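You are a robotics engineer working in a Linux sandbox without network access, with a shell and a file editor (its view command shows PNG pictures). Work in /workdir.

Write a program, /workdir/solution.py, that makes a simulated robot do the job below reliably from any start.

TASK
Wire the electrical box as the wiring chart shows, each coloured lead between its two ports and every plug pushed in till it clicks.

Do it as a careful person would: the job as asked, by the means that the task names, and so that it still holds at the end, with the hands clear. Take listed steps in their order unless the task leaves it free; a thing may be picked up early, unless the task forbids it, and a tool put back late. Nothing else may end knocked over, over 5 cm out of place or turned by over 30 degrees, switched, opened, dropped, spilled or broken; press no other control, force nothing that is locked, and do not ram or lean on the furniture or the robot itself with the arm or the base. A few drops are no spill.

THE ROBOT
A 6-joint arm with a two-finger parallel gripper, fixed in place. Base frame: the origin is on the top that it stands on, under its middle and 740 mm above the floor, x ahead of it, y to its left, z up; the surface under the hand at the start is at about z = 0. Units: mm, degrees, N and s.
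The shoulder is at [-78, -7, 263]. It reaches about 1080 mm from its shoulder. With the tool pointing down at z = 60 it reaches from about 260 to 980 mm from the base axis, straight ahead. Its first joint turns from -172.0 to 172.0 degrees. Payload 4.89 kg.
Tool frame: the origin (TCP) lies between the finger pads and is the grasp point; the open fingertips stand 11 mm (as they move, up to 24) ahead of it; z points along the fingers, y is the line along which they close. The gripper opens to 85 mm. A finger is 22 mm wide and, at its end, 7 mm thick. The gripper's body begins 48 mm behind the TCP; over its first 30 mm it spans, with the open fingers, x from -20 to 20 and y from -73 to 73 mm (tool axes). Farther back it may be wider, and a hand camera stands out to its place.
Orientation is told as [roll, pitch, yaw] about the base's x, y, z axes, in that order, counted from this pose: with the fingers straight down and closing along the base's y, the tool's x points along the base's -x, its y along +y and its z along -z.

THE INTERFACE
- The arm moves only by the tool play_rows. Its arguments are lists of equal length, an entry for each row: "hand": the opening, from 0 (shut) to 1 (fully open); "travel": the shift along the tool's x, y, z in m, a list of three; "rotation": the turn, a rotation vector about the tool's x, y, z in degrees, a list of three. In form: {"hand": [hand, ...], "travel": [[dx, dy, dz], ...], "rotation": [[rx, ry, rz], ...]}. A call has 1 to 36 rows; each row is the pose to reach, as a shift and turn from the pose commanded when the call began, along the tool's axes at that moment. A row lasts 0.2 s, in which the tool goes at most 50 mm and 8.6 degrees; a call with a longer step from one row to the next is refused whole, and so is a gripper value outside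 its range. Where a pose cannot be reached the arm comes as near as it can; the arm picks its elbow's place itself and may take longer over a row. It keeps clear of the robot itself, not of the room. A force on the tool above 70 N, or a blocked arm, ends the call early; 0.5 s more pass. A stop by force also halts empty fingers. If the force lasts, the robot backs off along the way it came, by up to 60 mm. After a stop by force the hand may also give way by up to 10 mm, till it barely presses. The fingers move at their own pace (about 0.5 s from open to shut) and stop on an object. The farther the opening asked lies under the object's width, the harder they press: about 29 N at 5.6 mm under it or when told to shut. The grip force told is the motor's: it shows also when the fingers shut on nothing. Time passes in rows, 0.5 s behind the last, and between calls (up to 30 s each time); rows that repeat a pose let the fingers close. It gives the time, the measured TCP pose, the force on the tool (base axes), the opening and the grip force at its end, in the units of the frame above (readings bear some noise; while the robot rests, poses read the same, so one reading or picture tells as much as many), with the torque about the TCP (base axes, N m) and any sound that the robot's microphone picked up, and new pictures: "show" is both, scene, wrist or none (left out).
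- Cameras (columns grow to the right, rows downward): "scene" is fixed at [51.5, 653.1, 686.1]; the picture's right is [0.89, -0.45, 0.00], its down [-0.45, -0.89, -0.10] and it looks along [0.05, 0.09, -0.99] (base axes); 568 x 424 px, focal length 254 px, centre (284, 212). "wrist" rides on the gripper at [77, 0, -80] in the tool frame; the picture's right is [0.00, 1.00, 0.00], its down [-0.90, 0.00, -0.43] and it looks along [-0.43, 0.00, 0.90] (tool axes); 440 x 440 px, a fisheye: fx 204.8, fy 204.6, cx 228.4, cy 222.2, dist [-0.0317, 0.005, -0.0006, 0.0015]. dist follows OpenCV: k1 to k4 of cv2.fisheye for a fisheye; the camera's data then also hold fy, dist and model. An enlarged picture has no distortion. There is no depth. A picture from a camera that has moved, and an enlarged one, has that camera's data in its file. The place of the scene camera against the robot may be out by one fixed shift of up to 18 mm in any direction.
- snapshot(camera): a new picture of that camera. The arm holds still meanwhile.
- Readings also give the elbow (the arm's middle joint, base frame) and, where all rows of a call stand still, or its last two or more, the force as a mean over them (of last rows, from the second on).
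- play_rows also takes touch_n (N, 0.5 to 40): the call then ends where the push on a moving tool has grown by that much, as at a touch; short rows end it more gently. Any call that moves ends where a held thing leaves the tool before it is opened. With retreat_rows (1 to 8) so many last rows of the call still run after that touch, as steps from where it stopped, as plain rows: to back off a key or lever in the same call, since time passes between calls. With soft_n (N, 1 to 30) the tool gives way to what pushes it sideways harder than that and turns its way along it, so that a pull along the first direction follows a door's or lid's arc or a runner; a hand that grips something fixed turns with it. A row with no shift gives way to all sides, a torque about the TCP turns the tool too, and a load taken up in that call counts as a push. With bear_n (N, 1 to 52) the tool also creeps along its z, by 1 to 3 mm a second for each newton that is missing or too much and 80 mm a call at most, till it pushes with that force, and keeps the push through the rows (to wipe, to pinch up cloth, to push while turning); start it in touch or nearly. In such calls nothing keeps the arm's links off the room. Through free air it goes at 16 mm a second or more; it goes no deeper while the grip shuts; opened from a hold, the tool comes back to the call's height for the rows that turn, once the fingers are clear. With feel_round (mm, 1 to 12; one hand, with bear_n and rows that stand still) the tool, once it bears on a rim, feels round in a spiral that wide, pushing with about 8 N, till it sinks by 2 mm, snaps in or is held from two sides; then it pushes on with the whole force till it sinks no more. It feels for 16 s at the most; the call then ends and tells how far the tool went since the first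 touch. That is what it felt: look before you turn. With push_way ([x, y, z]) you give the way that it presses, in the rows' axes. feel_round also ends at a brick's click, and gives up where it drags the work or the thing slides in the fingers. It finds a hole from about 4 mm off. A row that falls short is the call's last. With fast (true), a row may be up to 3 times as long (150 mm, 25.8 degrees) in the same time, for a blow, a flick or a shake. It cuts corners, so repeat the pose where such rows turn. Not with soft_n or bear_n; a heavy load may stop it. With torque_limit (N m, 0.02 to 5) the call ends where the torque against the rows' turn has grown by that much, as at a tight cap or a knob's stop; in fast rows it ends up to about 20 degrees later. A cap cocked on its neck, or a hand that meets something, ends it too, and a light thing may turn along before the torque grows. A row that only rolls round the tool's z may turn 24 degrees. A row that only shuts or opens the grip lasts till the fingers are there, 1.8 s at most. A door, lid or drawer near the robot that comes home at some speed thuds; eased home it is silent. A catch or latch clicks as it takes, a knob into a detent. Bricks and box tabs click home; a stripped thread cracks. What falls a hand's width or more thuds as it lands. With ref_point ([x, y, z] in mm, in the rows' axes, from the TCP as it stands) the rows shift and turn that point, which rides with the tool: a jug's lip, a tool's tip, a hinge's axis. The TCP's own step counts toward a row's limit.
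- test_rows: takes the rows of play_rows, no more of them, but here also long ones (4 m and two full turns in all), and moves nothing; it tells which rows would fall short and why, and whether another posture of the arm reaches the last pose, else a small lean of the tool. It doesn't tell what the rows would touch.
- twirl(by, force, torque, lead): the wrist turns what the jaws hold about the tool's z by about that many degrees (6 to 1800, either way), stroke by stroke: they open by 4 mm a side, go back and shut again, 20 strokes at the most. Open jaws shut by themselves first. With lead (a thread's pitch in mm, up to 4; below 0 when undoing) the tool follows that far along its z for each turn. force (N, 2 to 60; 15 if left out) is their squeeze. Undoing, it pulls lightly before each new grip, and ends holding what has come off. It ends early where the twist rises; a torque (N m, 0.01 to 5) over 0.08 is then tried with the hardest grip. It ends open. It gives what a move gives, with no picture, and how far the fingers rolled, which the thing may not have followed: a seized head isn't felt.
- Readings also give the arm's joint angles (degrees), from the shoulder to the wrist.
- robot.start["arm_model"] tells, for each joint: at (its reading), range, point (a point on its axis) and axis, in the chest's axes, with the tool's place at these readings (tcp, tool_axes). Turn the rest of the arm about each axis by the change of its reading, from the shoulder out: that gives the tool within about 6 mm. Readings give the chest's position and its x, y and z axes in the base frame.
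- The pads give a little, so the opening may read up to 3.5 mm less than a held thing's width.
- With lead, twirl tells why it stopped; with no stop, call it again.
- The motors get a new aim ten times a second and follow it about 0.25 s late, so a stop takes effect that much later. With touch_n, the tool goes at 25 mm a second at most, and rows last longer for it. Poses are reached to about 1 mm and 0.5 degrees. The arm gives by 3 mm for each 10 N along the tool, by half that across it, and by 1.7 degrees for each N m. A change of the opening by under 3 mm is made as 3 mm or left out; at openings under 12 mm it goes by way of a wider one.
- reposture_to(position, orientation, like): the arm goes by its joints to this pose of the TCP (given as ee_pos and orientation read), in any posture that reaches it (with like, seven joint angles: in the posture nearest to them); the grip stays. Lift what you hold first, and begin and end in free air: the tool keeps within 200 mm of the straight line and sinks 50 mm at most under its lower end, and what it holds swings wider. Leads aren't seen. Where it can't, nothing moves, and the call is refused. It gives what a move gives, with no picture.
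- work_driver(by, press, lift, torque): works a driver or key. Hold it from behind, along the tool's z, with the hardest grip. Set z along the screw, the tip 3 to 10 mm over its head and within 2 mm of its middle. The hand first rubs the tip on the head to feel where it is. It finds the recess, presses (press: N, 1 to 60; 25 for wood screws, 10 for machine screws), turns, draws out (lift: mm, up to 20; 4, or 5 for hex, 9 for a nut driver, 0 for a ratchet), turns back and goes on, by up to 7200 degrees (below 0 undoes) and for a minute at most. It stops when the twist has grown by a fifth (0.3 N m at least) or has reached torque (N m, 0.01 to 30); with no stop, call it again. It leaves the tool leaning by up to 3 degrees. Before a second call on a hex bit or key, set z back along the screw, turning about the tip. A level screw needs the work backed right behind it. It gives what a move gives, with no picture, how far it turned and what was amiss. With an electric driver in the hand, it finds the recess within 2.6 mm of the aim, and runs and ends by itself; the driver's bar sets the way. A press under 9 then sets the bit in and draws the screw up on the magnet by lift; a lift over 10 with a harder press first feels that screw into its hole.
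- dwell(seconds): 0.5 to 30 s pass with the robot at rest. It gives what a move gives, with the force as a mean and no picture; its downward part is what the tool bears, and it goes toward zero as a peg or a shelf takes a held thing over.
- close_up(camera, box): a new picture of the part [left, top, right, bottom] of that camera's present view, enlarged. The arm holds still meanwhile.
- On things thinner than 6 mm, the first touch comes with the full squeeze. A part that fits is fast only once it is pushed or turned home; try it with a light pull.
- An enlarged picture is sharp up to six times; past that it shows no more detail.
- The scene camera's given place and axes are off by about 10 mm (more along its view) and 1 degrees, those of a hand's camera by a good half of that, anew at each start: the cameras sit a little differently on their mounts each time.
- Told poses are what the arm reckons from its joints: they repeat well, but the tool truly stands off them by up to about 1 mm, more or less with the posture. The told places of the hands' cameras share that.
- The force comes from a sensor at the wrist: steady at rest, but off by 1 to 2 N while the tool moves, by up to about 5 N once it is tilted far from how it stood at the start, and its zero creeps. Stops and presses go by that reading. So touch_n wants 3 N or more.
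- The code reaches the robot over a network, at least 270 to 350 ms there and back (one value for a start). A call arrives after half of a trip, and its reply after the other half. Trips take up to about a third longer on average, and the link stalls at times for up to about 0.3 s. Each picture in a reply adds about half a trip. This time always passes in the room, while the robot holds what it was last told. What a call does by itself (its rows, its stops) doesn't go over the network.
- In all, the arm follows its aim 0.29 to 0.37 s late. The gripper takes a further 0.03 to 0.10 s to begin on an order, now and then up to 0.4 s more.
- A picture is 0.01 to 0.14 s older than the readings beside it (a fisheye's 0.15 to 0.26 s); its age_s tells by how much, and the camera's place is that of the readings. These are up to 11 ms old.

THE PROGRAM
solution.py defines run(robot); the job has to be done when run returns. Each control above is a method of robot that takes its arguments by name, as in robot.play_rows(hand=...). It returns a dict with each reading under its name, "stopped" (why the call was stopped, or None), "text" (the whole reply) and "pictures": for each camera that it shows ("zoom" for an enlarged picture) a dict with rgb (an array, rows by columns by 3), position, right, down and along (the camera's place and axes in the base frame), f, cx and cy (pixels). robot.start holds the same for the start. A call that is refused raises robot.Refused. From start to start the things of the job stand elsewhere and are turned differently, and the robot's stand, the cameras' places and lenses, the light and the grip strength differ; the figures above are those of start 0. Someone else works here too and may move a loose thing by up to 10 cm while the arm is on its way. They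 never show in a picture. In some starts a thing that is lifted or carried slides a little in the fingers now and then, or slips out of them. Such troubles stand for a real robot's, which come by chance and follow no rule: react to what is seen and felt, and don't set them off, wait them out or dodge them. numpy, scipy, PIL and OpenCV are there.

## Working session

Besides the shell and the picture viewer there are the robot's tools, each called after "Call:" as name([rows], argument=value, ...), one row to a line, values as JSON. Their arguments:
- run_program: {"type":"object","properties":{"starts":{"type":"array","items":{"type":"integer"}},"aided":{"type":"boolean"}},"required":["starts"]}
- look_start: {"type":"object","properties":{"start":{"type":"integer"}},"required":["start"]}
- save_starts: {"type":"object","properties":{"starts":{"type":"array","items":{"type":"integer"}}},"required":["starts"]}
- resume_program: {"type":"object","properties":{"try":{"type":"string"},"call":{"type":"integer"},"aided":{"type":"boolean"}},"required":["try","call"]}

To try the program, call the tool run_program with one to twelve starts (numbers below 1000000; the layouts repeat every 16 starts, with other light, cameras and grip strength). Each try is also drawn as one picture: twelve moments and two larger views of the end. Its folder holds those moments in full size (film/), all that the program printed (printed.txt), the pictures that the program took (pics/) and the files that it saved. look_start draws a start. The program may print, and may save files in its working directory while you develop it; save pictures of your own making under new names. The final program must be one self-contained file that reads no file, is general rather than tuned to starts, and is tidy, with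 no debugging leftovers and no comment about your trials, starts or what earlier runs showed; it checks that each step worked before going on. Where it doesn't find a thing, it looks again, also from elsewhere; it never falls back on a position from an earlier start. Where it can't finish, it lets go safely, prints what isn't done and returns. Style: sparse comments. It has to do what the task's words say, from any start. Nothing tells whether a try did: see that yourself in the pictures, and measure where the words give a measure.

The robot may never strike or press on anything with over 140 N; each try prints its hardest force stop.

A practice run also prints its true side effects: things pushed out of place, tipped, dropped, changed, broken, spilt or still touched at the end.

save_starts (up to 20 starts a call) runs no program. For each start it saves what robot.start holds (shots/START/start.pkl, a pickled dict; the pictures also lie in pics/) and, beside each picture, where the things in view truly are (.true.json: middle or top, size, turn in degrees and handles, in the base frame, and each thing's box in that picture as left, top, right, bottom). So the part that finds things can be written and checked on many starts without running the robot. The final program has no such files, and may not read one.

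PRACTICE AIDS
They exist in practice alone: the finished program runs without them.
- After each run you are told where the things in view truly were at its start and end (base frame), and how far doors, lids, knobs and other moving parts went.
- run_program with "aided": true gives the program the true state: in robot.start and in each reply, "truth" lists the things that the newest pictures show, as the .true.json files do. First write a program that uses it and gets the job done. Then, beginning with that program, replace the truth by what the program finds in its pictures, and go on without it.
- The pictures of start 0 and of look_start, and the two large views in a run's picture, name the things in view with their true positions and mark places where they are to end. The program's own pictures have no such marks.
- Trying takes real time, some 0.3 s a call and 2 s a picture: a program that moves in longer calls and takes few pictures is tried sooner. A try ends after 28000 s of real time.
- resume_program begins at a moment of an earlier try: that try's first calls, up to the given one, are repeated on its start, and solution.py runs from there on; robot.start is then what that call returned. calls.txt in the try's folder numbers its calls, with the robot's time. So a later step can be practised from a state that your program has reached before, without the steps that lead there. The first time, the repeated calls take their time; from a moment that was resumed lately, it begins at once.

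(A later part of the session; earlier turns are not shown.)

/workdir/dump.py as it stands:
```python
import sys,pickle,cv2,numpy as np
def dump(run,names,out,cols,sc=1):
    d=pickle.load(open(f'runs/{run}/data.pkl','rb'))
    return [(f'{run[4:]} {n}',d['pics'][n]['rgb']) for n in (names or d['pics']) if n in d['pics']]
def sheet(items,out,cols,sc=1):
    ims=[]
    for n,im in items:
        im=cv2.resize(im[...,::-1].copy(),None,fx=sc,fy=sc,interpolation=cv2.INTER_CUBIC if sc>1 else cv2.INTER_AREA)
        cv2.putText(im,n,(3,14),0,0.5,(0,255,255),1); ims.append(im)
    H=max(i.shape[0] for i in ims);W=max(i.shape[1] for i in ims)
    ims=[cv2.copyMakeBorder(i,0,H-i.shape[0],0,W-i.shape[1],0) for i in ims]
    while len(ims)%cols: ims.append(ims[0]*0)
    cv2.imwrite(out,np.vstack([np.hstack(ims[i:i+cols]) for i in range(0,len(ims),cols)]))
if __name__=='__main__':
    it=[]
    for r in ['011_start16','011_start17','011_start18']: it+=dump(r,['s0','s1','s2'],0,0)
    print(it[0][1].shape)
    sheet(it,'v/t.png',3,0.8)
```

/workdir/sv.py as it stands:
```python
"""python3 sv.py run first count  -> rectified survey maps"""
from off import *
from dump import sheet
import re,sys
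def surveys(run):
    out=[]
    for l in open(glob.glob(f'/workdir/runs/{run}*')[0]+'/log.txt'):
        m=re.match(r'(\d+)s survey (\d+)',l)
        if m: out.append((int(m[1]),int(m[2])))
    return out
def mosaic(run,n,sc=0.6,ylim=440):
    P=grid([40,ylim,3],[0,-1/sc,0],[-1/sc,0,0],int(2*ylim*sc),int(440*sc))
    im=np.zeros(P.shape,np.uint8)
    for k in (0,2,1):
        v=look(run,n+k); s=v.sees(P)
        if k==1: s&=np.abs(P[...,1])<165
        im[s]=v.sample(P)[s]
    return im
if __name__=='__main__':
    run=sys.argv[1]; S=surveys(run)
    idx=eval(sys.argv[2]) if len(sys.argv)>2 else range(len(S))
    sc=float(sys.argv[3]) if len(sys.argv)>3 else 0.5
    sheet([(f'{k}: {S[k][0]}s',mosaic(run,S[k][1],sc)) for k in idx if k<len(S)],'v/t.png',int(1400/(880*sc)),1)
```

```bash
cd /workdir; cat > unused.py <<'EOF'
import ast, re, collections
src = open("final_solution.py").read()
tree = ast.parse(src)
words = collections.Counter(re.findall(r"[A-Za-z_]\w*", src))
for node in ast.walk(tree):
    if isinstance(node, (ast.FunctionDef, ast.ClassDef)) and words[node.name] < 2 and not node.name.startswith("__"): print("unused def", node.name)
    if isinstance(node, (ast.Import, ast.ImportFrom)):
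        for a in node.names:
            if words[a.asname or a.name] < 2: print("unused import", a.name)
for node in tree.body:
    if isinstance(node, ast.Assign):
        for t in ast.walk(node):
            if isinstance(t, ast.Name) and isinstance(t.ctx, ast.Store) and words[t.id] < 2: print("unused const", t.id)
loads = collections.Counter(n.attr for n in ast.walk(tree) if isinstance(n, ast.Attribute) and isinstance(n.ctx, ast.Load))
for n in ast.walk(tree):
    if isinstance(n, ast.Attribute) and isinstance(n.ctx, ast.Store) and not loads[n.attr]: print("unused attr", n.attr, n.lineno)
for f in ast.walk(tree):
    if isinstance(f, ast.FunctionDef):
        st = {n.id for n in ast.walk(f) if isinstance(n, ast.Name) and isinstance(n.ctx, ast.Store)} | {a.arg for a in f.args.args}
        ld = {n.id for n in ast.walk(f) if isinstance(n, ast.Name) and isinstance(n.ctx, ast.Load)}
        for v in st - ld - {"_", "self"}: print("unused local", f.name, v)
for i, l in enumerate(src.split("\n"), 1):
    if len(l) > 135: print(i, len(l), l.strip()[:70])
EOF
python3 unused.py
```

```text
unused def run
587 138 self.chroma = np.minimum(np.abs(colour), np.where(glare, 2.5 * np.mini
886 147 return np.any([self.masks[colour]] + [band(plug.points([[-27, 0, 0], [
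893 138 pieces, zones = (cv2.connectedComponents(cells.astype(np.uint8))[1] fo
899 146 own, strange = (np.any([self.masks[k]] + [band(plug.points([[-22, 0, 0
1109 136 if arm.within_joints(poses) and arm.clearance(arm.line(poses[0], poses
1195 139 self.arm.go([shifted(pose, (np.average(np.arange(25), weights=across) 
1233 144 places = [now] if now[2] < 25 else [pose_at((x, now[1], 30), now[3]) f
1294 136 self.hand.cords = [Block((-75, -10, -25), (-16, 10, 4), plug.pose) if 
1369 136 return against[colour] * (side != self.far) + 2.5 * sum(crossed[colour
1373 155 return min((laying(colour, side, left, barred) + 10 * (handles[colour,
1395 151 stiff = {flip: not self.arm.turns_by(pose_at(plug.place, plug.heading 
1435 140 effort = next(self.grasps(plug, self.table.sight_of(plug), port), (HOP
1452 136 if not any(self.arm.travel(pose_at(plug.place + inward * aside + UP * 
1501 139 for aside, (inward, height), turned in itertools.product((130, 90, 50)
1520 141 yield [([raised(now, 115)] * bool(among_cords and now[2] < 30) + [star
1531 144 for side, (x, heading), aside in itertools.product((-1, 1), ((-195, 65
1549 148 options = [(np.linalg.norm(place[:2] - plug.place[:2]) / 75 + abs(swin
1550 139 + 1.5 * max(0, self.tries_at(plug.colour, place[:3], 75) - 1), place, 
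1638 138 goal = pose + pose_at(goal - hold.point + 3 * UP, np.clip(wrap(bearing
1654 149 ways = (way for _, way in options[:25] if arm.within_joints(way) and a
1705 144 missing = [f"{COLOURS[colour]} is not in port {PORT_NAMES[port]}" for 
```

Call:
run_program(starts=[189,190,191,192,193,194,195,196,197,200,202,205])

```text
start 189: the program ran to its end; ended at 1400 s after 865 calls; force stops 0; side effects: none; picture: runs/062_start189/film.png
truly, at the start (base frame, mm): green lead middle [-8.0, 888.0, 3.0]; green plug middle [93.0, 925.0, 7.0], turned -84.0 degrees; green plug middle [98.0, 874.0, 7.0], turned -84.0 degrees; red lead middle [77.0, 725.0, 3.0]; red plug middle [184.0, 722.0, 7.0], turned -106.0 degrees; red plug middle [170.0, 672.0, 7.0], turned -106.0 degrees; orange lead middle [74.0, 583.0, 4.0]; orange plug middle [178.0, 591.0, 7.0], turned -95.0 degrees; orange plug middle [173.0, 539.0, 7.0], turned -95.0 degrees; yellow lead middle [-21.0, 607.0, 3.0]; yellow plug middle [83.0, 583.0, 7.0], turned -117.0 degrees; yellow plug middle [59.0, 537.0, 7.0], turned -117.0 degrees; blue lead middle [-2.0, 451.0, 3.0]; blue plug middle [104.0, 472.0, 7.0], turned -92.0 degrees; blue plug middle [102.0, 420.0, 7.0], turned -92.0 degrees; white lead middle [37.0, 297.0, 3.0]
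truly, at the end (base frame, mm): green lead middle [192.0, 511.0, 89.0]; green plug middle [209.0, 440.0, 40.0], turned -90.0 degrees; green plug middle [209.0, 562.0, 106.0], turned 90.0 degrees; red lead middle [115.0, 751.0, 47.0]; red plug middle [209.0, 790.0, 106.0], turned -90.0 degrees; red plug middle [209.0, 696.0, 40.0], turned -90.0 degrees; orange lead middle [119.0, 445.0, 56.0]; orange plug middle [209.0, 410.0, 106.0], turned -90.0 degrees; orange plug middle [209.0, 504.0, 40.0], turned -90.0 degrees; yellow lead middle [122.0, 691.0, 54.0]; yellow plug middle [209.0, 638.0, 106.0], turned -90.0 degrees; yellow plug middle [209.0, 760.0, 40.0], turned -90.0 degrees; blue lead middle [136.0, 659.0, 59.0]; blue plug middle [209.0, 568.0, 40.0], turned -90.0 degrees; blue plug middle [209.0, 714.0, 106.0], turned -90.0 degrees; white lead middle [124.0, 543.0, 49.0]
All six leads are plugged in as the chart shows.

start 190: the program ran to its end; ended at 955 s after 552 calls; force stops 0; side effects: none; picture: runs/062_start190/film.png
truly, at the start (base frame, mm): green lead middle [455.0, -178.0, 3.0]; green plug middle [456.0, -70.0, 7.0], turned -15.0 degrees; green plug middle [507.0, -84.0, 7.0], turned -15.0 degrees; red lead middle [450.0, -286.0, 4.0]; red plug middle [457.0, -179.0, 7.0], turned -18.0 degrees; red plug middle [507.0, -196.0, 7.0], turned -18.0 degrees; orange lead middle [669.0, -171.0, 4.0]; orange plug middle [617.0, -77.0, 7.0], turned 16.0 degrees; orange plug middle [667.0, -64.0, 7.0], turned 16.0 degrees; yellow lead middle [750.0, -170.0, 9.0]; yellow plug middle [761.0, -67.0, 7.0], turned -18.0 degrees; yellow plug middle [811.0, -83.0, 7.0], turned -18.0 degrees; blue lead middle [695.0, -242.0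, 3.0]; blue plug middle [725.0, -139.0, 7.0], turned -31.0 degrees; blue plug middle [771.0, -165.0, 7.0], turned -30.0 degrees; white lead middle [1004.0, -246.0, 3.0]
truly, at the end (base frame, mm): green lead middle [742.0, -133.0, 44.0]; green plug middle [688.0, -41.0, 106.0], turned 0.0 degrees; green plug middle [810.0, -41.0, 40.0], turned 0.0 degrees; red lead middle [502.0, -128.0, 48.0]; red plug middle [554.0, -41.0, 40.0], turned 0.0 degrees; red plug middle [460.0, -41.0, 106.0], turned 0.0 degrees; orange lead middle [802.0, -135.0, 47.0]; orange plug middle [746.0, -41.0, 40.0], turned 0.0 degrees; orange plug middle [840.0, -41.0, 106.0], turned 0.0 degrees; yellow lead middle [549.0, -137.0, 59.0]; yellow plug middle [490.0, -41.0, 40.0], turned 0.0 degrees; yellow plug middle [612.0, -41.0, 106.0], turned 0.0 degrees; blue lead middle [593.0, -92.0, 64.0]; blue plug middle [536.0, -41.0, 106.0], turned 180.0 degrees; blue plug middle [682.0, -41.0, 40.0], turned 0.0 degrees; white lead middle [697.0, -136.0, 56.0]
All six leads are plugged in as the chart shows.

start 191: the program ran to its end; ended at 903 s after 518 calls; force stops 0; side effects: none; picture: runs/062_start191/film.png
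truly, at the start (base frame, mm): green lead middle [327.0, -223.0, 3.0]; green plug middle [245.0, -154.0, 7.0], turned 37.0 degrees; green plug middle [287.0, -123.0, 7.0], turned 37.0 degrees; red lead middle [424.0, -315.0, 3.0]; red plug middle [379.0, -218.0, 7.0], turned 11.0 degrees; red plug middle [430.0, -208.0, 7.0], turned 11.0 degrees; orange lead middle [545.0, -245.0, 3.0]; orange plug middle [488.0, -155.0, 7.0], turned 21.0 degrees; orange plug middle [536.0, -138.0, 7.0], turned 17.0 degrees; yellow lead middle [625.0, -282.0, 3.0]; yellow plug middle [615.0, -179.0, 7.0], turned -9.0 degrees; yellow plug middle [661.0, -180.0, 7.0], turned -11.0 degrees; blue lead middle [815.0, -279.0, 3.0]; blue plug middle [771.0, -180.0, 7.0], turned 13.0 degrees; blue plug middle [821.0, -172.0, 7.0], turned 10.0 degrees; white lead middle [945.0, -311.0, 3.0]
truly, at the end (base frame, mm): green lead middle [696.0, -178.0, 52.0]; green plug middle [760.0, -91.0, 40.0], turned 0.0 degrees; green plug middle [638.0, -91.0, 106.0], turned 0.0 degrees; red lead middle [445.0, -178.0, 48.0]; red plug middle [504.0, -91.0, 40.0], turned 0.0 degrees; red plug middle [410.0, -91.0, 106.0], turned 0.0 degrees; orange lead middle [738.0, -191.0, 64.0]; orange plug middle [696.0, -91.0, 40.0], turned 0.0 degrees; orange plug middle [790.0, -91.0, 106.0], turned 0.0 degrees; yellow lead middle [508.0, -185.0, 48.0]; yellow plug middle [440.0, -91.0, 40.0], turned 0.0 degrees; yellow plug middle [562.0, -91.0, 106.0], turned 0.0 degrees; blue lead middle [566.0, -176.0, 62.0]; blue plug middle [632.0, -91.0, 40.0], turned 0.0 degrees; blue plug middle [486.0, -91.0, 106.0], turned 0.0 degrees; white lead middle [628.0, -186.0, 73.0]
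All six leads are plugged in as the chart shows.

start 192: the program ran to its end; ended at 831 s after 495 calls; force stops 0; side effects: none; picture: runs/062_start192/film.png
truly, at the start (base frame, mm): green lead middle [96.0, 807.0, 3.0]; green plug middle [192.0, 818.0, 7.0], turned -82.0 degrees; green plug middle [199.0, 766.0, 7.0], turned -82.0 degrees; red lead middle [-41.0, 712.0, 3.0]; red plug middle [39.0, 783.0, 7.0], turned -62.0 degrees; red plug middle [63.0, 737.0, 7.0], turned -62.0 degrees; orange lead middle [72.0, 682.0, 3.0]; orange plug middle [174.0, 715.0, 7.0], turned -86.0 degrees; orange plug middle [178.0, 663.0, 7.0], turned -86.0 degrees; yellow lead middle [83.0, 548.0, 3.0]; yellow plug middle [189.0, 553.0, 7.0], turned -102.0 degrees; yellow plug middle [179.0, 502.0, 7.0], turned -102.0 degrees; blue lead middle [32.0, 446.0, 3.0]; blue plug middle [139.0, 457.0, 7.0], turned -98.0 degrees; blue plug middle [131.0, 406.0, 7.0], turned -98.0 degrees; white lead middle [-32.0, 356.0, 3.0]
truly, at the end (base frame, mm): green lead middle [130.0, 525.0, 47.0]; green plug middle [209.0, 440.0, 40.0], turned -90.0 degrees; green plug middle [209.0, 562.0, 106.0], turned -90.0 degrees; red lead middle [110.0, 747.0, 57.0]; red plug middle [209.0, 790.0, 106.0], turned -90.0 degrees; red plug middle [209.0, 696.0, 40.0], turned -90.0 degrees; orange lead middle [123.0, 444.0, 45.0]; orange plug middle [209.0, 410.0, 106.0], turned -90.0 degrees; orange plug middle [209.0, 504.0, 40.0], turned -90.0 degrees; yellow lead middle [112.0, 697.0, 58.0]; yellow plug middle [209.0, 760.0, 40.0], turned -90.0 degrees; yellow plug middle [209.0, 638.0, 106.0], turned -90.0 degrees; blue lead middle [115.0, 629.0, 71.0];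 blue plug middle [209.0, 714.0, 106.0], turned -90.0 degrees; blue plug middle [209.0, 568.0, 40.0], turned -90.0 degrees; white lead middle [123.0, 567.0, 64.0]
All six leads are plugged in as the chart shows.

start 193: the program ran to its end; ended at 827 s after 488 calls; force stops 0; side effects: none; picture: runs/062_start193/film.png
truly, at the start (base frame, mm): green lead middle [350.0, -298.0, 3.0]; green plug middle [299.0, -204.0, 7.0], turned 15.0 degrees; green plug middle [349.0, -191.0, 7.0], turned 15.0 degrees; red lead middle [502.0, -349.0, 3.0]; red plug middle [419.0, -281.0, 7.0], turned 37.0 degrees; red plug middle [461.0, -250.0, 7.0], turned 37.0 degrees; orange lead middle [583.0, -235.0, 3.0]; orange plug middle [559.0, -131.0, 7.0], turned -1.0 degrees; orange plug middle [611.0, -132.0, 7.0], turned -1.0 degrees; yellow lead middle [711.0, -193.0, 3.0]; yellow plug middle [728.0, -128.0, 7.0], turned 15.0 degrees; yellow plug middle [778.0, -115.0, 7.0], turned 15.0 degrees; blue lead middle [769.0, -300.0, 3.0]; blue plug middle [738.0, -197.0, 7.0], turned 3.0 degrees; blue plug middle [790.0, -194.0, 7.0], turned 3.0 degrees; white lead middle [879.0, -341.0, 3.0]
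truly, at the end (base frame, mm): green lead middle [682.0, -178.0, 45.0]; green plug middle [760.0, -91.0, 40.0], turned 0.0 degrees; green plug middle [638.0, -91.0, 106.0], turned 0.0 degrees; red lead middle [444.0, -178.0, 50.0]; red plug middle [504.0, -91.0, 40.0], turned 0.0 degrees; red plug middle [410.0, -91.0, 106.0], turned 0.0 degrees; orange lead middle [753.0, -185.0, 46.0]; orange plug middle [696.0, -91.0, 40.0], turned 0.0 degrees; orange plug middle [790.0, -91.0, 106.0], turned 0.0 degrees; yellow lead middle [500.0, -173.0, 57.0]; yellow plug middle [440.0, -91.0, 40.0], turned 0.0 degrees; yellow plug middle [562.0, -91.0, 106.0], turned -180.0 degrees; blue lead middle [546.0, -170.0, 44.0]; blue plug middle [632.0, -91.0, 40.0], turned 0.0 degrees; blue plug middle [486.0, -91.0, 106.0], turned 0.0 degrees; white lead middle [653.0, -182.0, 52.0]
All six leads are plugged in as the chart shows.

start 194: the program ran to its end; ended at 1369 s after 978 calls; force stops 0; side effects: none; picture: runs/062_start194/film.png
truly, at the start (base frame, mm): green lead middle [941.0, -114.0, 3.0]; green plug middle [997.0, -206.0, 7.0], turned -163.0 degrees; green plug middle [947.0, -221.0, 7.0], turned -163.0 degrees; red lead middle [839.0, -72.0, 3.0]; red plug middle [896.0, -162.0, 7.0], turned -162.0 degrees; red plug middle [847.0, -178.0, 7.0], turned -162.0 degrees; orange lead middle [745.0, -70.0, 3.0]; orange plug middle [791.0, -167.0, 7.0], turned -168.0 degrees; orange plug middle [740.0, -177.0, 7.0], turned -168.0 degrees; yellow lead middle [567.0, -74.0, 3.0]; yellow plug middle [593.0, -178.0, 7.0], turned 180.0 degrees; yellow plug middle [541.0, -178.0, 7.0], turned 180.0 degrees; blue lead middle [321.0,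 -71.0, 3.0]; blue plug middle [354.0, -173.0, 7.0], turned -176.0 degrees; blue plug middle [302.0, -177.0, 7.0], turned -176.0 degrees; white lead middle [233.0, -126.0, 3.0]
truly, at the end (base frame, mm): green lead middle [509.0, -116.0, 46.0]; green plug middle [562.0, -209.0, 106.0], turned 180.0 degrees; green plug middle [440.0, -209.0, 40.0], turned 180.0 degrees; red lead middle [752.0, -114.0, 47.0]; red plug middle [790.0, -209.0, 106.0], turned -180.0 degrees; red plug middle [696.0, -209.0, 40.0], turned 180.0 degrees; orange lead middle [445.0, -121.0, 52.0]; orange plug middle [410.0, -209.0, 106.0], turned 180.0 degrees; orange plug middle [504.0, -209.0, 40.0], turned -180.0 degrees; yellow lead middle [685.0, -127.0, 47.0]; yellow plug middle [638.0, -209.0, 106.0], turned 180.0 degrees; yellow plug middle [760.0, -209.0, 40.0], turned -180.0 degrees; blue lead middle [649.0, -118.0, 47.0]; blue plug middle [714.0, -209.0, 106.0], turned -180.0 degrees; blue plug middle [568.0, -209.0, 40.0], turned 180.0 degrees; white lead middle [532.0, -143.0, 43.0]
All six leads are plugged in as the chart shows.

start 195: the program ran to its end; ended at 901 s after 532 calls; force stops 0; side effects: none; picture: runs/062_start195/film.png
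truly, at the start (base frame, mm): green lead middle [913.0, -106.0, 3.0]; green plug middle [872.0, -206.0, 7.0], turned 144.0 degrees; green plug middle [830.0, -175.0, 7.0], turned 144.0 degrees; red lead middle [831.0, 21.0, 3.0]; red plug middle [811.0, -84.0, 7.0], turned 155.0 degrees; red plug middle [764.0, -62.0, 7.0], turned 155.0 degrees; orange lead middle [716.0, -39.0, 3.0]; orange plug middle [738.0, -144.0, 7.0], turned 178.0 degrees; orange plug middle [686.0, -142.0, 7.0], turned 178.0 degrees; yellow lead middle [565.0, -8.0, 3.0]; yellow plug middle [587.0, -113.0, 7.0], turned 178.0 degrees; yellow plug middle [535.0, -111.0, 7.0], turned 178.0 degrees; blue lead middle [310.0, -76.0, 3.0]; blue plug middle [392.0, -146.0, 7.0], turned -145.0 degrees; blue plug middle [349.0, -176.0, 7.0], turned -145.0 degrees; white lead middle [188.0, -131.0, 3.0]
truly, at the end (base frame, mm): green lead middle [500.0, -111.0, 61.0]; green plug middle [562.0, -209.0, 106.0], turned -180.0 degrees; green plug middle [440.0, -209.0, 40.0], turned 180.0 degrees; red lead middle [738.0, -109.0, 63.0]; red plug middle [790.0, -209.0, 106.0], turned 180.0 degrees; red plug middle [696.0, -209.0, 40.0], turned -180.0 degrees; orange lead middle [457.0, -121.0, 52.0]; orange plug middle [410.0, -209.0, 106.0], turned 180.0 degrees; orange plug middle [504.0, -209.0, 40.0], turned -180.0 degrees; yellow lead middle [697.0, -123.0, 53.0]; yellow plug middle [638.0, -209.0, 106.0], turned 180.0 degrees; yellow plug middle [760.0, -209.0, 40.0], turned -180.0 degrees; blue lead middle [628.0, -115.0, 76.0]; blue plug middle [714.0, -209.0, 106.0], turned -180.0 degrees; blue plug middle [568.0, -209.0, 40.0], turned -180.0 degrees; white lead middle [565.0, -124.0,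 62.0]
All six leads are plugged in as the chart shows.

start 196: the program ran to its end; ended at 798 s after 450 calls; force stops 0; side effects: none; picture: runs/062_start196/film.png
truly, at the start (base frame, mm): green lead middle [364.0, 85.0, 4.0]; green plug middle [306.0, 177.0, 7.0], turned 16.0 degrees; green plug middle [356.0, 191.0, 7.0], turned 16.0 degrees; red lead middle [401.0, 10.0, 3.0]; red plug middle [369.0, 113.0, 7.0], turned 3.0 degrees; red plug middle [421.0, 115.0, 7.0], turned 3.0 degrees; orange lead middle [535.0, -19.0, 3.0]; orange plug middle [496.0, 80.0, 7.0], turned 7.0 degrees; orange plug middle [548.0, 87.0, 7.0], turned 7.0 degrees; yellow lead middle [843.0, 15.0, 3.0]; yellow plug middle [805.0, 115.0, 7.0], turned 7.0 degrees; yellow plug middle [856.0, 121.0, 7.0], turned 7.0 degrees; blue lead middle [781.0, -85.0, 3.0]; blue plug middle [797.0, 21.0, 7.0], turned -22.0 degrees; blue plug middle [845.0, 1.0, 7.0], turned -22.0 degrees; white lead middle [989.0, 59.0, 3.0]
truly, at the end (base frame, mm): green lead middle [748.0, 74.0, 52.0]; green plug middle [810.0, 159.0, 40.0], turned 0.0 degrees; green plug middle [688.0, 159.0, 106.0], turned 0.0 degrees; red lead middle [496.0, 71.0, 48.0]; red plug middle [554.0, 159.0, 40.0], turned 0.0 degrees; red plug middle [460.0, 159.0, 106.0], turned 0.0 degrees; orange lead middle [790.0, 59.0, 61.0]; orange plug middle [746.0, 159.0, 40.0], turned 0.0 degrees; orange plug middle [840.0, 159.0, 106.0], turned 0.0 degrees; yellow lead middle [558.0, 66.0, 47.0]; yellow plug middle [490.0, 159.0, 40.0], turned 0.0 degrees; yellow plug middle [612.0, 159.0, 106.0], turned 0.0 degrees; blue lead middle [616.0, 74.0, 63.0]; blue plug middle [682.0, 159.0, 40.0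], turned 0.0 degrees; blue plug middle [536.0, 159.0, 106.0], turned 0.0 degrees; white lead middle [678.0, 64.0, 75.0]
All six leads are plugged in as the chart shows.

start 197: the program ran to its end; ended at 918 s after 534 calls; force stops 0; side effects: none; picture: runs/062_start197/film.png
truly, at the start (base frame, mm): green lead middle [978.0, -83.0, 3.0]; green plug middle [1014.0, -184.0, 7.0], turned -175.0 degrees; green plug middle [962.0, -189.0, 7.0], turned -175.0 degrees; red lead middle [776.0, -67.0, 3.0]; red plug middle [810.0, -143.0, 7.0], turned -145.0 degrees; red plug middle [767.0, -173.0, 7.0], turned -145.0 degrees; orange lead middle [723.0, 7.0, 3.0]; orange plug middle [760.0, -93.0, 7.0], turned -173.0 degrees; orange plug middle [709.0, -99.0, 7.0], turned -173.0 degrees; yellow lead middle [571.0, 2.0, 3.0]; yellow plug middle [649.0, -71.0, 7.0], turned -147.0 degrees; yellow plug middle [605.0, -99.0, 7.0], turned -147.0 degrees; blue lead middle [427.0, 21.0, 3.0]; blue plug middle [477.0, -65.0, 7.0], turned -170.0 degrees; blue plug middle [428.0, -94.0, 7.0], turned -170.0 degrees; white lead middle [408.0, 20.0, 6.0]
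truly, at the end (base frame, mm): green lead middle [558.0, -115.0, 49.0]; green plug middle [612.0, -209.0, 106.0], turned -180.0 degrees; green plug middle [490.0, -209.0, 40.0], turned 180.0 degrees; red lead middle [830.0, -133.0, 47.0]; red plug middle [840.0, -209.0, 106.0], turned 180.0 degrees; red plug middle [746.0, -209.0, 40.0], turned -180.0 degrees; orange lead middle [494.0, -122.0, 49.0]; orange plug middle [460.0, -209.0, 106.0], turned 180.0 degrees; orange plug middle [554.0, -209.0, 40.0], turned -180.0 degrees; yellow lead middle [736.0, -124.0, 47.0]; yellow plug middle [688.0, -209.0, 106.0], turned 180.0 degrees; yellow plug middle [810.0, -209.0, 40.0], turned -180.0 degrees; blue lead middle [697.0, -119.0, 45.0]; blue plug middle [764.0, -209.0, 106.0], turned -180.0 degrees; blue plug middle [618.0, -209.0, 40.0], turned 180.0 degrees; white lead middle [597.0, -129.0, 45.0]
All six leads are plugged in as the chart shows.

start 200: the program ran to its end; ended at 928 s after 551 calls; force stops 0; side effects: none; picture: runs/062_start200/film.png
truly, at the start (base frame, mm): green lead middle [52.0, 857.0, 3.0]; green plug middle [147.0, 909.0, 7.0], turned -75.0 degrees; green plug middle [160.0, 859.0, 7.0], turned -75.0 degrees; red lead middle [-19.0, 781.0, 3.0]; red plug middle [87.0, 797.0, 7.0], turned -96.0 degrees; red plug middle [82.0, 745.0, 7.0], turned -96.0 degrees; orange lead middle [89.0, 573.0, 3.0]; orange plug middle [195.0, 566.0, 7.0], turned -106.0 degrees; orange plug middle [180.0, 516.0, 7.0], turned -106.0 degrees; yellow lead middle [101.0, 448.0, 4.0]; yellow plug middle [195.0, 435.0, 7.0], turned -115.0 degrees; yellow plug middle [173.0, 387.0, 7.0], turned -115.0 degrees; blue lead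 middle [-41.0, 523.0, 3.0]; blue plug middle [66.0, 537.0, 7.0], turned -97.0 degrees; blue plug middle [60.0, 485.0, 7.0], turned -97.0 degrees; white lead middle [-83.0, 395.0, 3.0]
truly, at the end (base frame, mm): green lead middle [110.0, 499.0, 62.0]; green plug middle [209.0, 562.0, 106.0], turned -90.0 degrees; green plug middle [209.0, 440.0, 40.0], turned -90.0 degrees; red lead middle [112.0, 749.0, 50.0]; red plug middle [209.0, 790.0, 106.0], turned -89.0 degrees; red plug middle [209.0, 696.0, 40.0], turned -90.0 degrees; orange lead middle [120.0, 455.0, 53.0]; orange plug middle [209.0, 410.0, 106.0], turned -90.0 degrees; orange plug middle [209.0, 504.0, 40.0], turned -89.0 degrees; yellow lead middle [132.0, 710.0, 54.0]; yellow plug middle [209.0, 638.0, 106.0], turned -90.0 degrees; yellow plug middle [209.0, 760.0, 40.0], turned -90.0 degrees; blue lead middle [113.0, 632.0, 73.0]; blue plug middle [209.0, 714.0, 106.0], turned -90.0 degrees; blue plug middle [209.0, 568.0, 40.0], turned -90.0 degrees; white lead middle [123.0, 569.0, 65.0]
All six leads are plugged in as the chart shows.

start 202: the program ran to its end; ended at 1898 s after 1073 calls; force stops 0; side effects: none; picture: runs/062_start202/film.png
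truly, at the start (base frame, mm): green lead middle [557.0, -617.0, 3.0]; green plug middle [509.0, -713.0, 7.0], turned 140.0 degrees; green plug middle [470.0, -679.0, 7.0], turned 140.0 degrees; red lead middle [632.0, -415.0, 3.0]; red plug middle [571.0, -503.0, 7.0], turned 131.0 degrees; red plug middle [537.0, -463.0, 7.0], turned 131.0 degrees; orange lead middle [522.0, -501.0, 3.0]; orange plug middle [478.0, -601.0, 7.0], turned 136.0 degrees; orange plug middle [440.0, -565.0, 7.0], turned 136.0 degrees; yellow lead middle [377.0, -399.0, 3.0]; yellow plug middle [327.0, -493.0, 7.0], turned 138.0 degrees; yellow plug middle [288.0, -459.0, 7.0], turned 138.0 degrees; blue lead middle [255.0, -306.0, 3.0]; blue plug middle [208.0, -388.0, 7.0], turned 153.0 degrees; blue plug middle [161.0, -365.0, 7.0], turned 153.0 degrees; white lead middle [333.0, -160.0, 3.0]
truly, at the end (base frame, mm): green lead middle [332.0, -436.0, 73.0]; green plug middle [234.0, -459.0, 40.0], turned 135.0 degrees; green plug middle [320.0, -545.0, 106.0], turned 135.0 degrees; red lead middle [520.0, -624.0, 47.0]; red plug middle [415.0, -640.0, 40.0], turned 135.0 degrees; red plug middle [482.0, -707.0, 106.0], turned 135.0 degrees; orange lead middle [297.0, -401.0, 45.0]; orange plug middle [213.0, -438.0, 106.0], turned 135.0 degrees; orange plug middle [279.0, -504.0, 40.0], turned 135.0 degrees; yellow lead middle [448.0, -571.0, 43.0]; yellow plug middle [374.0, -599.0, 106.0], turned 135.0 degrees; yellow plug middle [461.0, -685.0, 40.0], turned 136.0 degrees; blue lead middle [431.0, -580.0, 60.0]; blue plug middle [428.0, -653.0, 106.0], turned 135.0 degrees; blue plug middle [326.0, -549.0, 40.0], turned 131.0 degrees; white lead middle [368.0, -477.0,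 46.0]
All six leads are plugged in as the chart shows.

start 205: the program ran to its end; ended at 1791 s after 1329 calls; force stops 0; side effects: none; picture: runs/062_start205/film.png
truly, at the start (base frame, mm): green lead middle [-8.0, 888.0, 3.0]; green plug middle [93.0, 925.0, 7.0], turned -84.0 degrees; green plug middle [98.0, 874.0, 7.0], turned -84.0 degrees; red lead middle [77.0, 725.0, 3.0]; red plug middle [184.0, 722.0, 7.0], turned -106.0 degrees; red plug middle [170.0, 672.0, 7.0], turned -106.0 degrees; orange lead middle [74.0, 583.0, 4.0]; orange plug middle [178.0, 591.0, 7.0], turned -95.0 degrees; orange plug middle [173.0, 539.0, 7.0], turned -95.0 degrees; yellow lead middle [-21.0, 607.0, 3.0]; yellow plug middle [83.0, 583.0, 7.0], turned -117.0 degrees; yellow plug middle [59.0, 537.0, 7.0], turned -117.0 degrees; blue lead middle [-2.0, 451.0, 3.0]; blue plug middle [104.0, 472.0, 7.0], turned -92.0 degrees; blue plug middle [102.0, 420.0, 7.0], turned -92.0 degrees; white lead middle [37.0, 297.0, 3.0]
truly, at the end (base frame, mm): green lead middle [134.0, 532.0, 44.0]; green plug middle [209.0, 440.0, 40.0], turned -90.0 degrees; green plug middle [209.0, 562.0, 106.0], turned -90.0 degrees; red lead middle [113.0, 752.0, 48.0]; red plug middle [209.0, 790.0, 106.0], turned -90.0 degrees; red plug middle [209.0, 696.0, 40.0], turned -90.0 degrees; orange lead middle [121.0, 448.0, 50.0]; orange plug middle [209.0, 410.0, 106.0], turned -90.0 degrees; orange plug middle [209.0, 504.0, 40.0], turned -90.0 degrees; yellow lead middle [106.0, 752.0, 23.0]; yellow plug middle [146.0, 672.0, 11.0], turned -180.0 degrees; yellow plug middle [209.0, 760.0, 40.0], turned -90.0 degrees; blue lead middle [135.0, 659.0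, 45.0]; blue plug middle [209.0, 714.0, 106.0], turned -90.0 degrees; blue plug middle [209.0, 568.0, 40.0], turned 90.0 degrees; white lead middle [132.0, 542.0, 46.0]
Not done: yellow is not in port PUMP
```

```bash
cd /workdir; python3 rep.py 062; grep -n "gauge" runs/062_start202/log.txt; cat t16.py; cat t17.py
```

```text
062_start189 |0r=1|1o=4|2y=0|3w~|4w=2|5g=5|8TUGb|9b=3 PROUD5 PROUD5|10b=7|11g NOTIN~|12g STOPL ROLL~|13g=9|14w=10|17TUGy stopped in row 11:|20TUGy stopped in row 11:|21o~|22o=11|25TUGy stopped in row 11:|28TUGr|29y=8|30r=6 OK
062_start190 |0b=3|1r=1|2g=5|3y=0|4o~|5o=4|6w~|7w=2|8o=11|9g=9|10w=10|11r=6|12b=7|13y=8 OK
062_start191 |0o=4|1r=1|2y=0|3b STOPL slip|4w~|5w=2|6b=3|7g=5|8y=8|9g=9|10b=7|11w=10|12r=6|13o=11 OK
062_start192 |0y=0|1b=3|2o=4|3r=1|4w=2|5g=5|6r=6|7g=9|8o STOPL slip|9w=10|10o=11|11b=7|12y STOPL slip|13y=8 OK
062_start193 |0b=3|1r=1|2y=0|3o=4|4w=2|5g=5|6w=10|7g~|8o=11|9g=9|10b=7|11y=8|12r=6 OK
062_start194 |0r=1|1g~|2g=5|3o~|4o SLID NOTIN~|5o=4|6y=0|7w nocarry|8b~|9b=3|10w~|13TUGw|14w=2|15r=6|16y=8 nohold|22TUGw|23w=10|24b=7|27TUGo stopped in row 11:|30TUGo|31o=11|32g=9 PROUD4 PROUD10 OK
062_start195 |0o=4|1r=1|2y STOPL slip|3g=5|4y=0|5w~|6w=2|7b~|8b=3|9o=11|10y=8|11r=6|12w=10|13g=9|14b=7 OK
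062_start196 |0b=3|1o=4|2w=2|3y=0|4g=5|5r=1|6g=9|7y=8|8r=6|9o=11|10b=7|11w=10 OK
062_start197 |0o=4|1r=1|2y=0|3w=2|4b=3|5g=5|6g~|7b=7|8w=10|9g=9|10y finger|13TUGy|14o=11|15y=8|16r=6 OK
062_start200 |0r=1|1y=0|2b=3|3g=5|4o~|5w=2|6o=4|7o=11|8g=9|9y~|10w STOPL slip|11y=8|12w=10|13r=6|14b=7 OK
062_start202 |0y=0|1o=4|2r=1|3w=2|4b=3|5g~|6g=5|7g ROLL~|8g=9|9b=7|10w=10|11r~|12r~|13r=6|14o~ GONE7|15o~|16o=11|19TUGb|20b~|21b~|22b~|23b~|24b~|25b~|26y=8|27b~|28b~|29b~|30b~|33TUGb|34b~|35b=7 OK
062_start205 |0r=1|1o=4|2y=0|3w~|4w onside|5g=5|6w ROLL~|7w=2|10TUGb|11b onside|12b ROLL~|13b~|14b=3 PROUD5|15y=8|16b=7|19TUGw stopped in row 10:|22TUGw|23w=10|24r=6|25g=9|26o~|27o=11 PROUD2 GONE8|30TUGy|31y nograsp|32y nograsp|33y nograsp nohold|37y nograsp nohold|42y nograsp nohold nohold nohold nohold nohold nohold nohold nohold nohold nohold nohold nohold nohold nohold nohold nohold FAIL
90:522s gauge 0:0.8/0.5/0.55 1:1.2/-0.4/0.50 2:1.2/0.4/0.46 3:1.4/-0.4/0.52 4:1.5/0.2/0.49 5:1.6/-0.2/0.46
351:1886s gauge 0:0.8/0.9/0.38 1:1.2/-1.2/0.51 2:0.9/1.2/0.36 3:0.0/-3.9/0.34 4:1.3/1.2/0.51 5:1.3/1.2/0.37 6:0.7/0.7/0.53 7:0.9/-0.1/0.45 8:1.0/0.8/0.51 9:0.9/-0.4/0.49 10:1.1/0.1/0.46 11:1.2/-0.2/0.51
352:1890s gauge 0:0.5/-0.1/0.38 1:0.8/-0.6/0.49 2:0.6/1.0/0.34 3:0.2/-4.7/0.51 4:1.1/0.6/0.53 5:0.9/1.0/0.23 6:0.6/0.8/0.53 7:0.7/-0.2/0.46 8:0.6/0.3/0.52 9:0.8/-0.2/0.49 10:0.9/-0.5/0.48 11:1.0/-0.1/0.51
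from sv import *
items=[]
for a in sys.argv[1:]:
    run,ks=a.split(':'); S=surveys(run)
    items+=[(f'{run[-2:]} {k}: {S[k][0]}s',mosaic(run,S[k][1],0.52)) for k in eval(ks+',') if k<len(S)]
sheet(items,'v/t.png',3,1)
from off import *
from dump import sheet
items=[]
for a in sys.argv[1:]:
    run,ks=a.split(':')
    for k in eval(ks+','):
        v=look(run,k); items.append((f'{run[-2:]} {k} {v.time:.0f}s',cv2.resize(v.rgb,(340,340),interpolation=cv2.INTER_AREA)))
sheet(items,'v/t.png',4,1)
```

View /workdir/runs/062_start205/film.png

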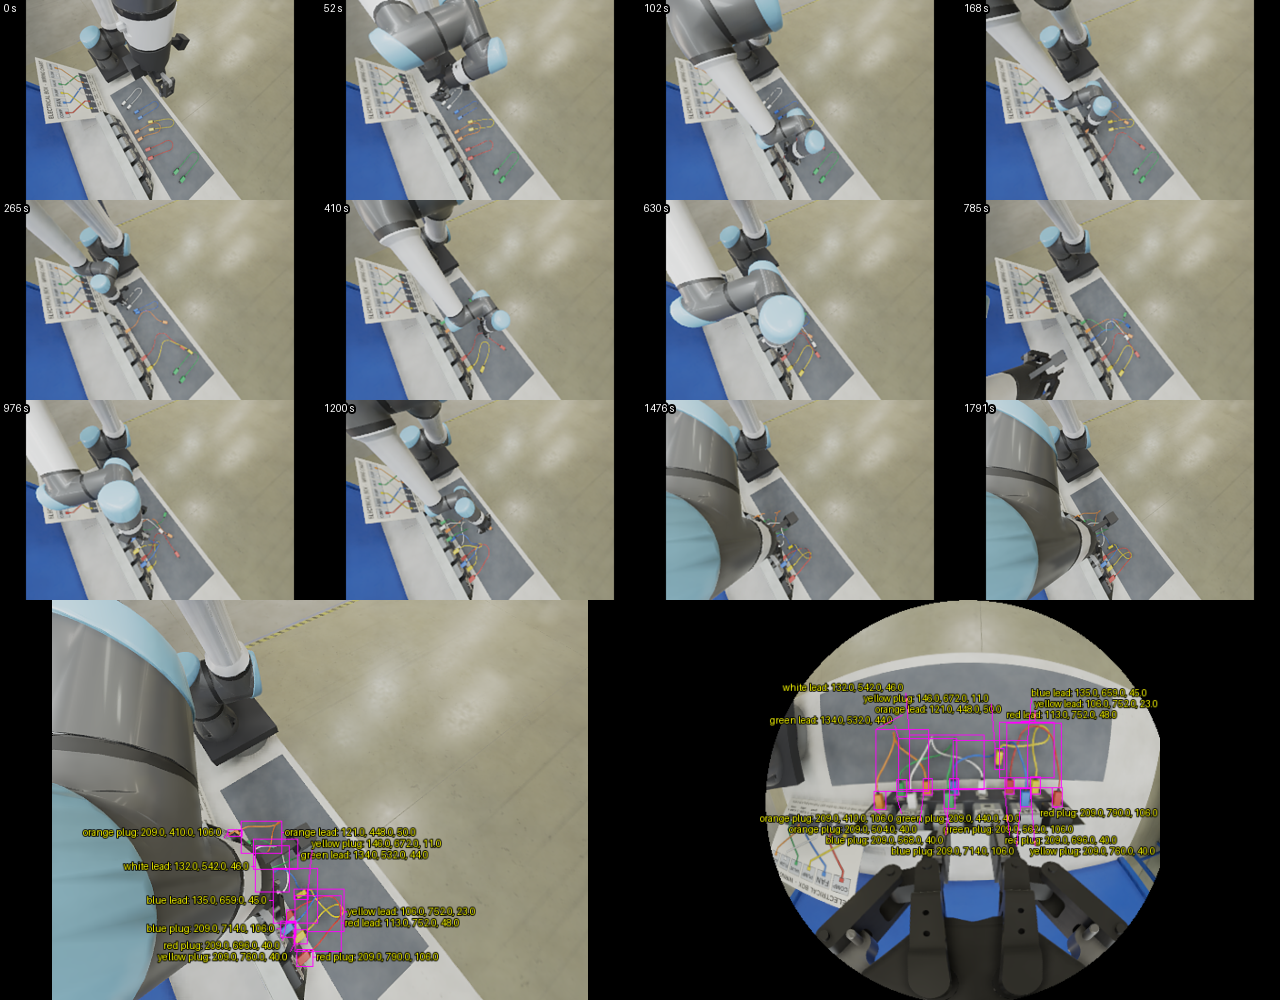

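```bash
cd /workdir; grep -n -v "costs\|survey" runs/062_start205/log.txt | awk -F: '$1>60' | cut -c1-210 | sed -n 1,140p | grep -n "gauge\|PROUD\|push\|press\|GONE\|SEATED\|TUG\|TROUBLE\|doubt\|STOP\|cord"
```

```text
5:65:375s push -17.6 [-1.00 -2.2 1.10] 
6:66:377s press -12.8 [-15.3 -2.7 6.8] heard: snap [0.19 -1.16 0.49 -1.40 0.20]
8:68:383s SEATED 5
24:88:494s push -18.7 [-0.00 -2.6 1.20] 
25:89:496s press -14.0 [-16.4 -5.4 6.7] heard: snap [0.03 -0.61 -0.03 -1.04 -0.43]
27:91:501s SEATED 2
28:97:534s TUG blue [-188.8 -183.0 24.5 171.5 -0.00 0.00] 295.5 [-124.4 -192.2 7.0] [-160.0 90.0 27.5 141.5 0.00 0.00]
29:98:540s cord 4.4 3.1
32:103:568s TROUBLE the plug lies on its side; its partner may do better
57:134:743s push -19.4 [-0.00 -2.9 1.80] 
58:135:744s press -14.7 [-16.7 -4.3 6.6] heard: snap [0.13 -1.06 0.41 -1.46 -0.10]
60:137:750s SEATED 3
61:138:756s gauge 0:1.0/0.1/0.45 1:1.3/-0.3/0.45 2:0.9/0.8/0.41 3:1.1/-0.4/0.46 4:1.0/-0.0/0.42 5:-1.0/-7.3/0.39
62:139:760s gauge 0:0.8/0.4/0.44 1:1.1/-0.2/0.46 2:0.8/0.9/0.40 3:0.9/-0.7/0.45 4:0.8/-0.3/0.44 5:-1.5/-6.1/0.41
63:140:760s PROUD 5 <green [-18.0 -158.0 40.0 -6.1 0.00 0.00] 0.41>
64:141:771s push -14.4 [-9.9 -2.5 1.90] 
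65:142:773s press -12.0 [-20.9 -3.0 6.6]  [-0.19 0.37 0.18 -0.90 -0.25]
67:144:785s gauge 0:0.9/0.1/0.45 1:1.2/-0.3/0.45 2:0.7/1.0/0.40 3:0.8/-0.3/0.46 4:0.9/-0.0/0.42 5:0.7/-0.9/0.39
75:154:822s push -18.5 [2.3 -2.0 0.70] 
76:155:824s press -14.8 [-17.2 -5.2 8.2] heard: snap [0.32 -0.36 -0.01 -0.54 0.16]
78:157:829s SEATED 8
86:167:870s push -18.5 [-11.8 -1.39 -0.70] 
87:168:872s press -13.2 [-21.1 -3.4 4.0] heard: snap [0.35 -0.61 0.21 -1.09 -0.24]
89:170:878s SEATED 7
90:176:909s TUG white [-168.3 -62.0 24.5 154.1 -0.00 0.00] 210.5 [-194.0 88.4 7.0] [-130.0 -110.0 27.5 162.2 0.00 0.00]
91:177:913s TROUBLE stopped in row 10: the force on the tool changed by as much as was asked; the commanded pose now lies on the row's line, as far along as the tool got
92:183:954s TUG white [-162.2 -64.7 24.5 162.5 -0.00 0.00] 205.0 [-193.9 88.2 7.0] [-130.0 -110.0 27.5 168.7 0.00 0.00]
93:184:959s cord 4.0 2.9
101:194:1017s push -18.6 [0.90 -2.1 1.00] 
102:195:1019s press -14.1 [-16.5 -4.3 7.8] heard: snap [0.29 -1.13 0.44 -1.73 -0.10]
104:197:1025s SEATED 10
112:207:1065s push -18.4 [-12.5 -3.7 -0.40] 
113:208:1067s press -13.4 [-20.4 -4.4 3.5] heard: snap [0.07 -0.14 0.29 -1.02 -0.03]
115:210:1073s SEATED 6
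123:220:1122s push -20.0 [1.00 -4.2 1.30] 
124:221:1124s press -15.5 [-16.8 -6.5 8.8] heard: snap [-0.01 -0.72 -0.07 -0.80 -0.04]
126:223:1130s SEATED 9
```

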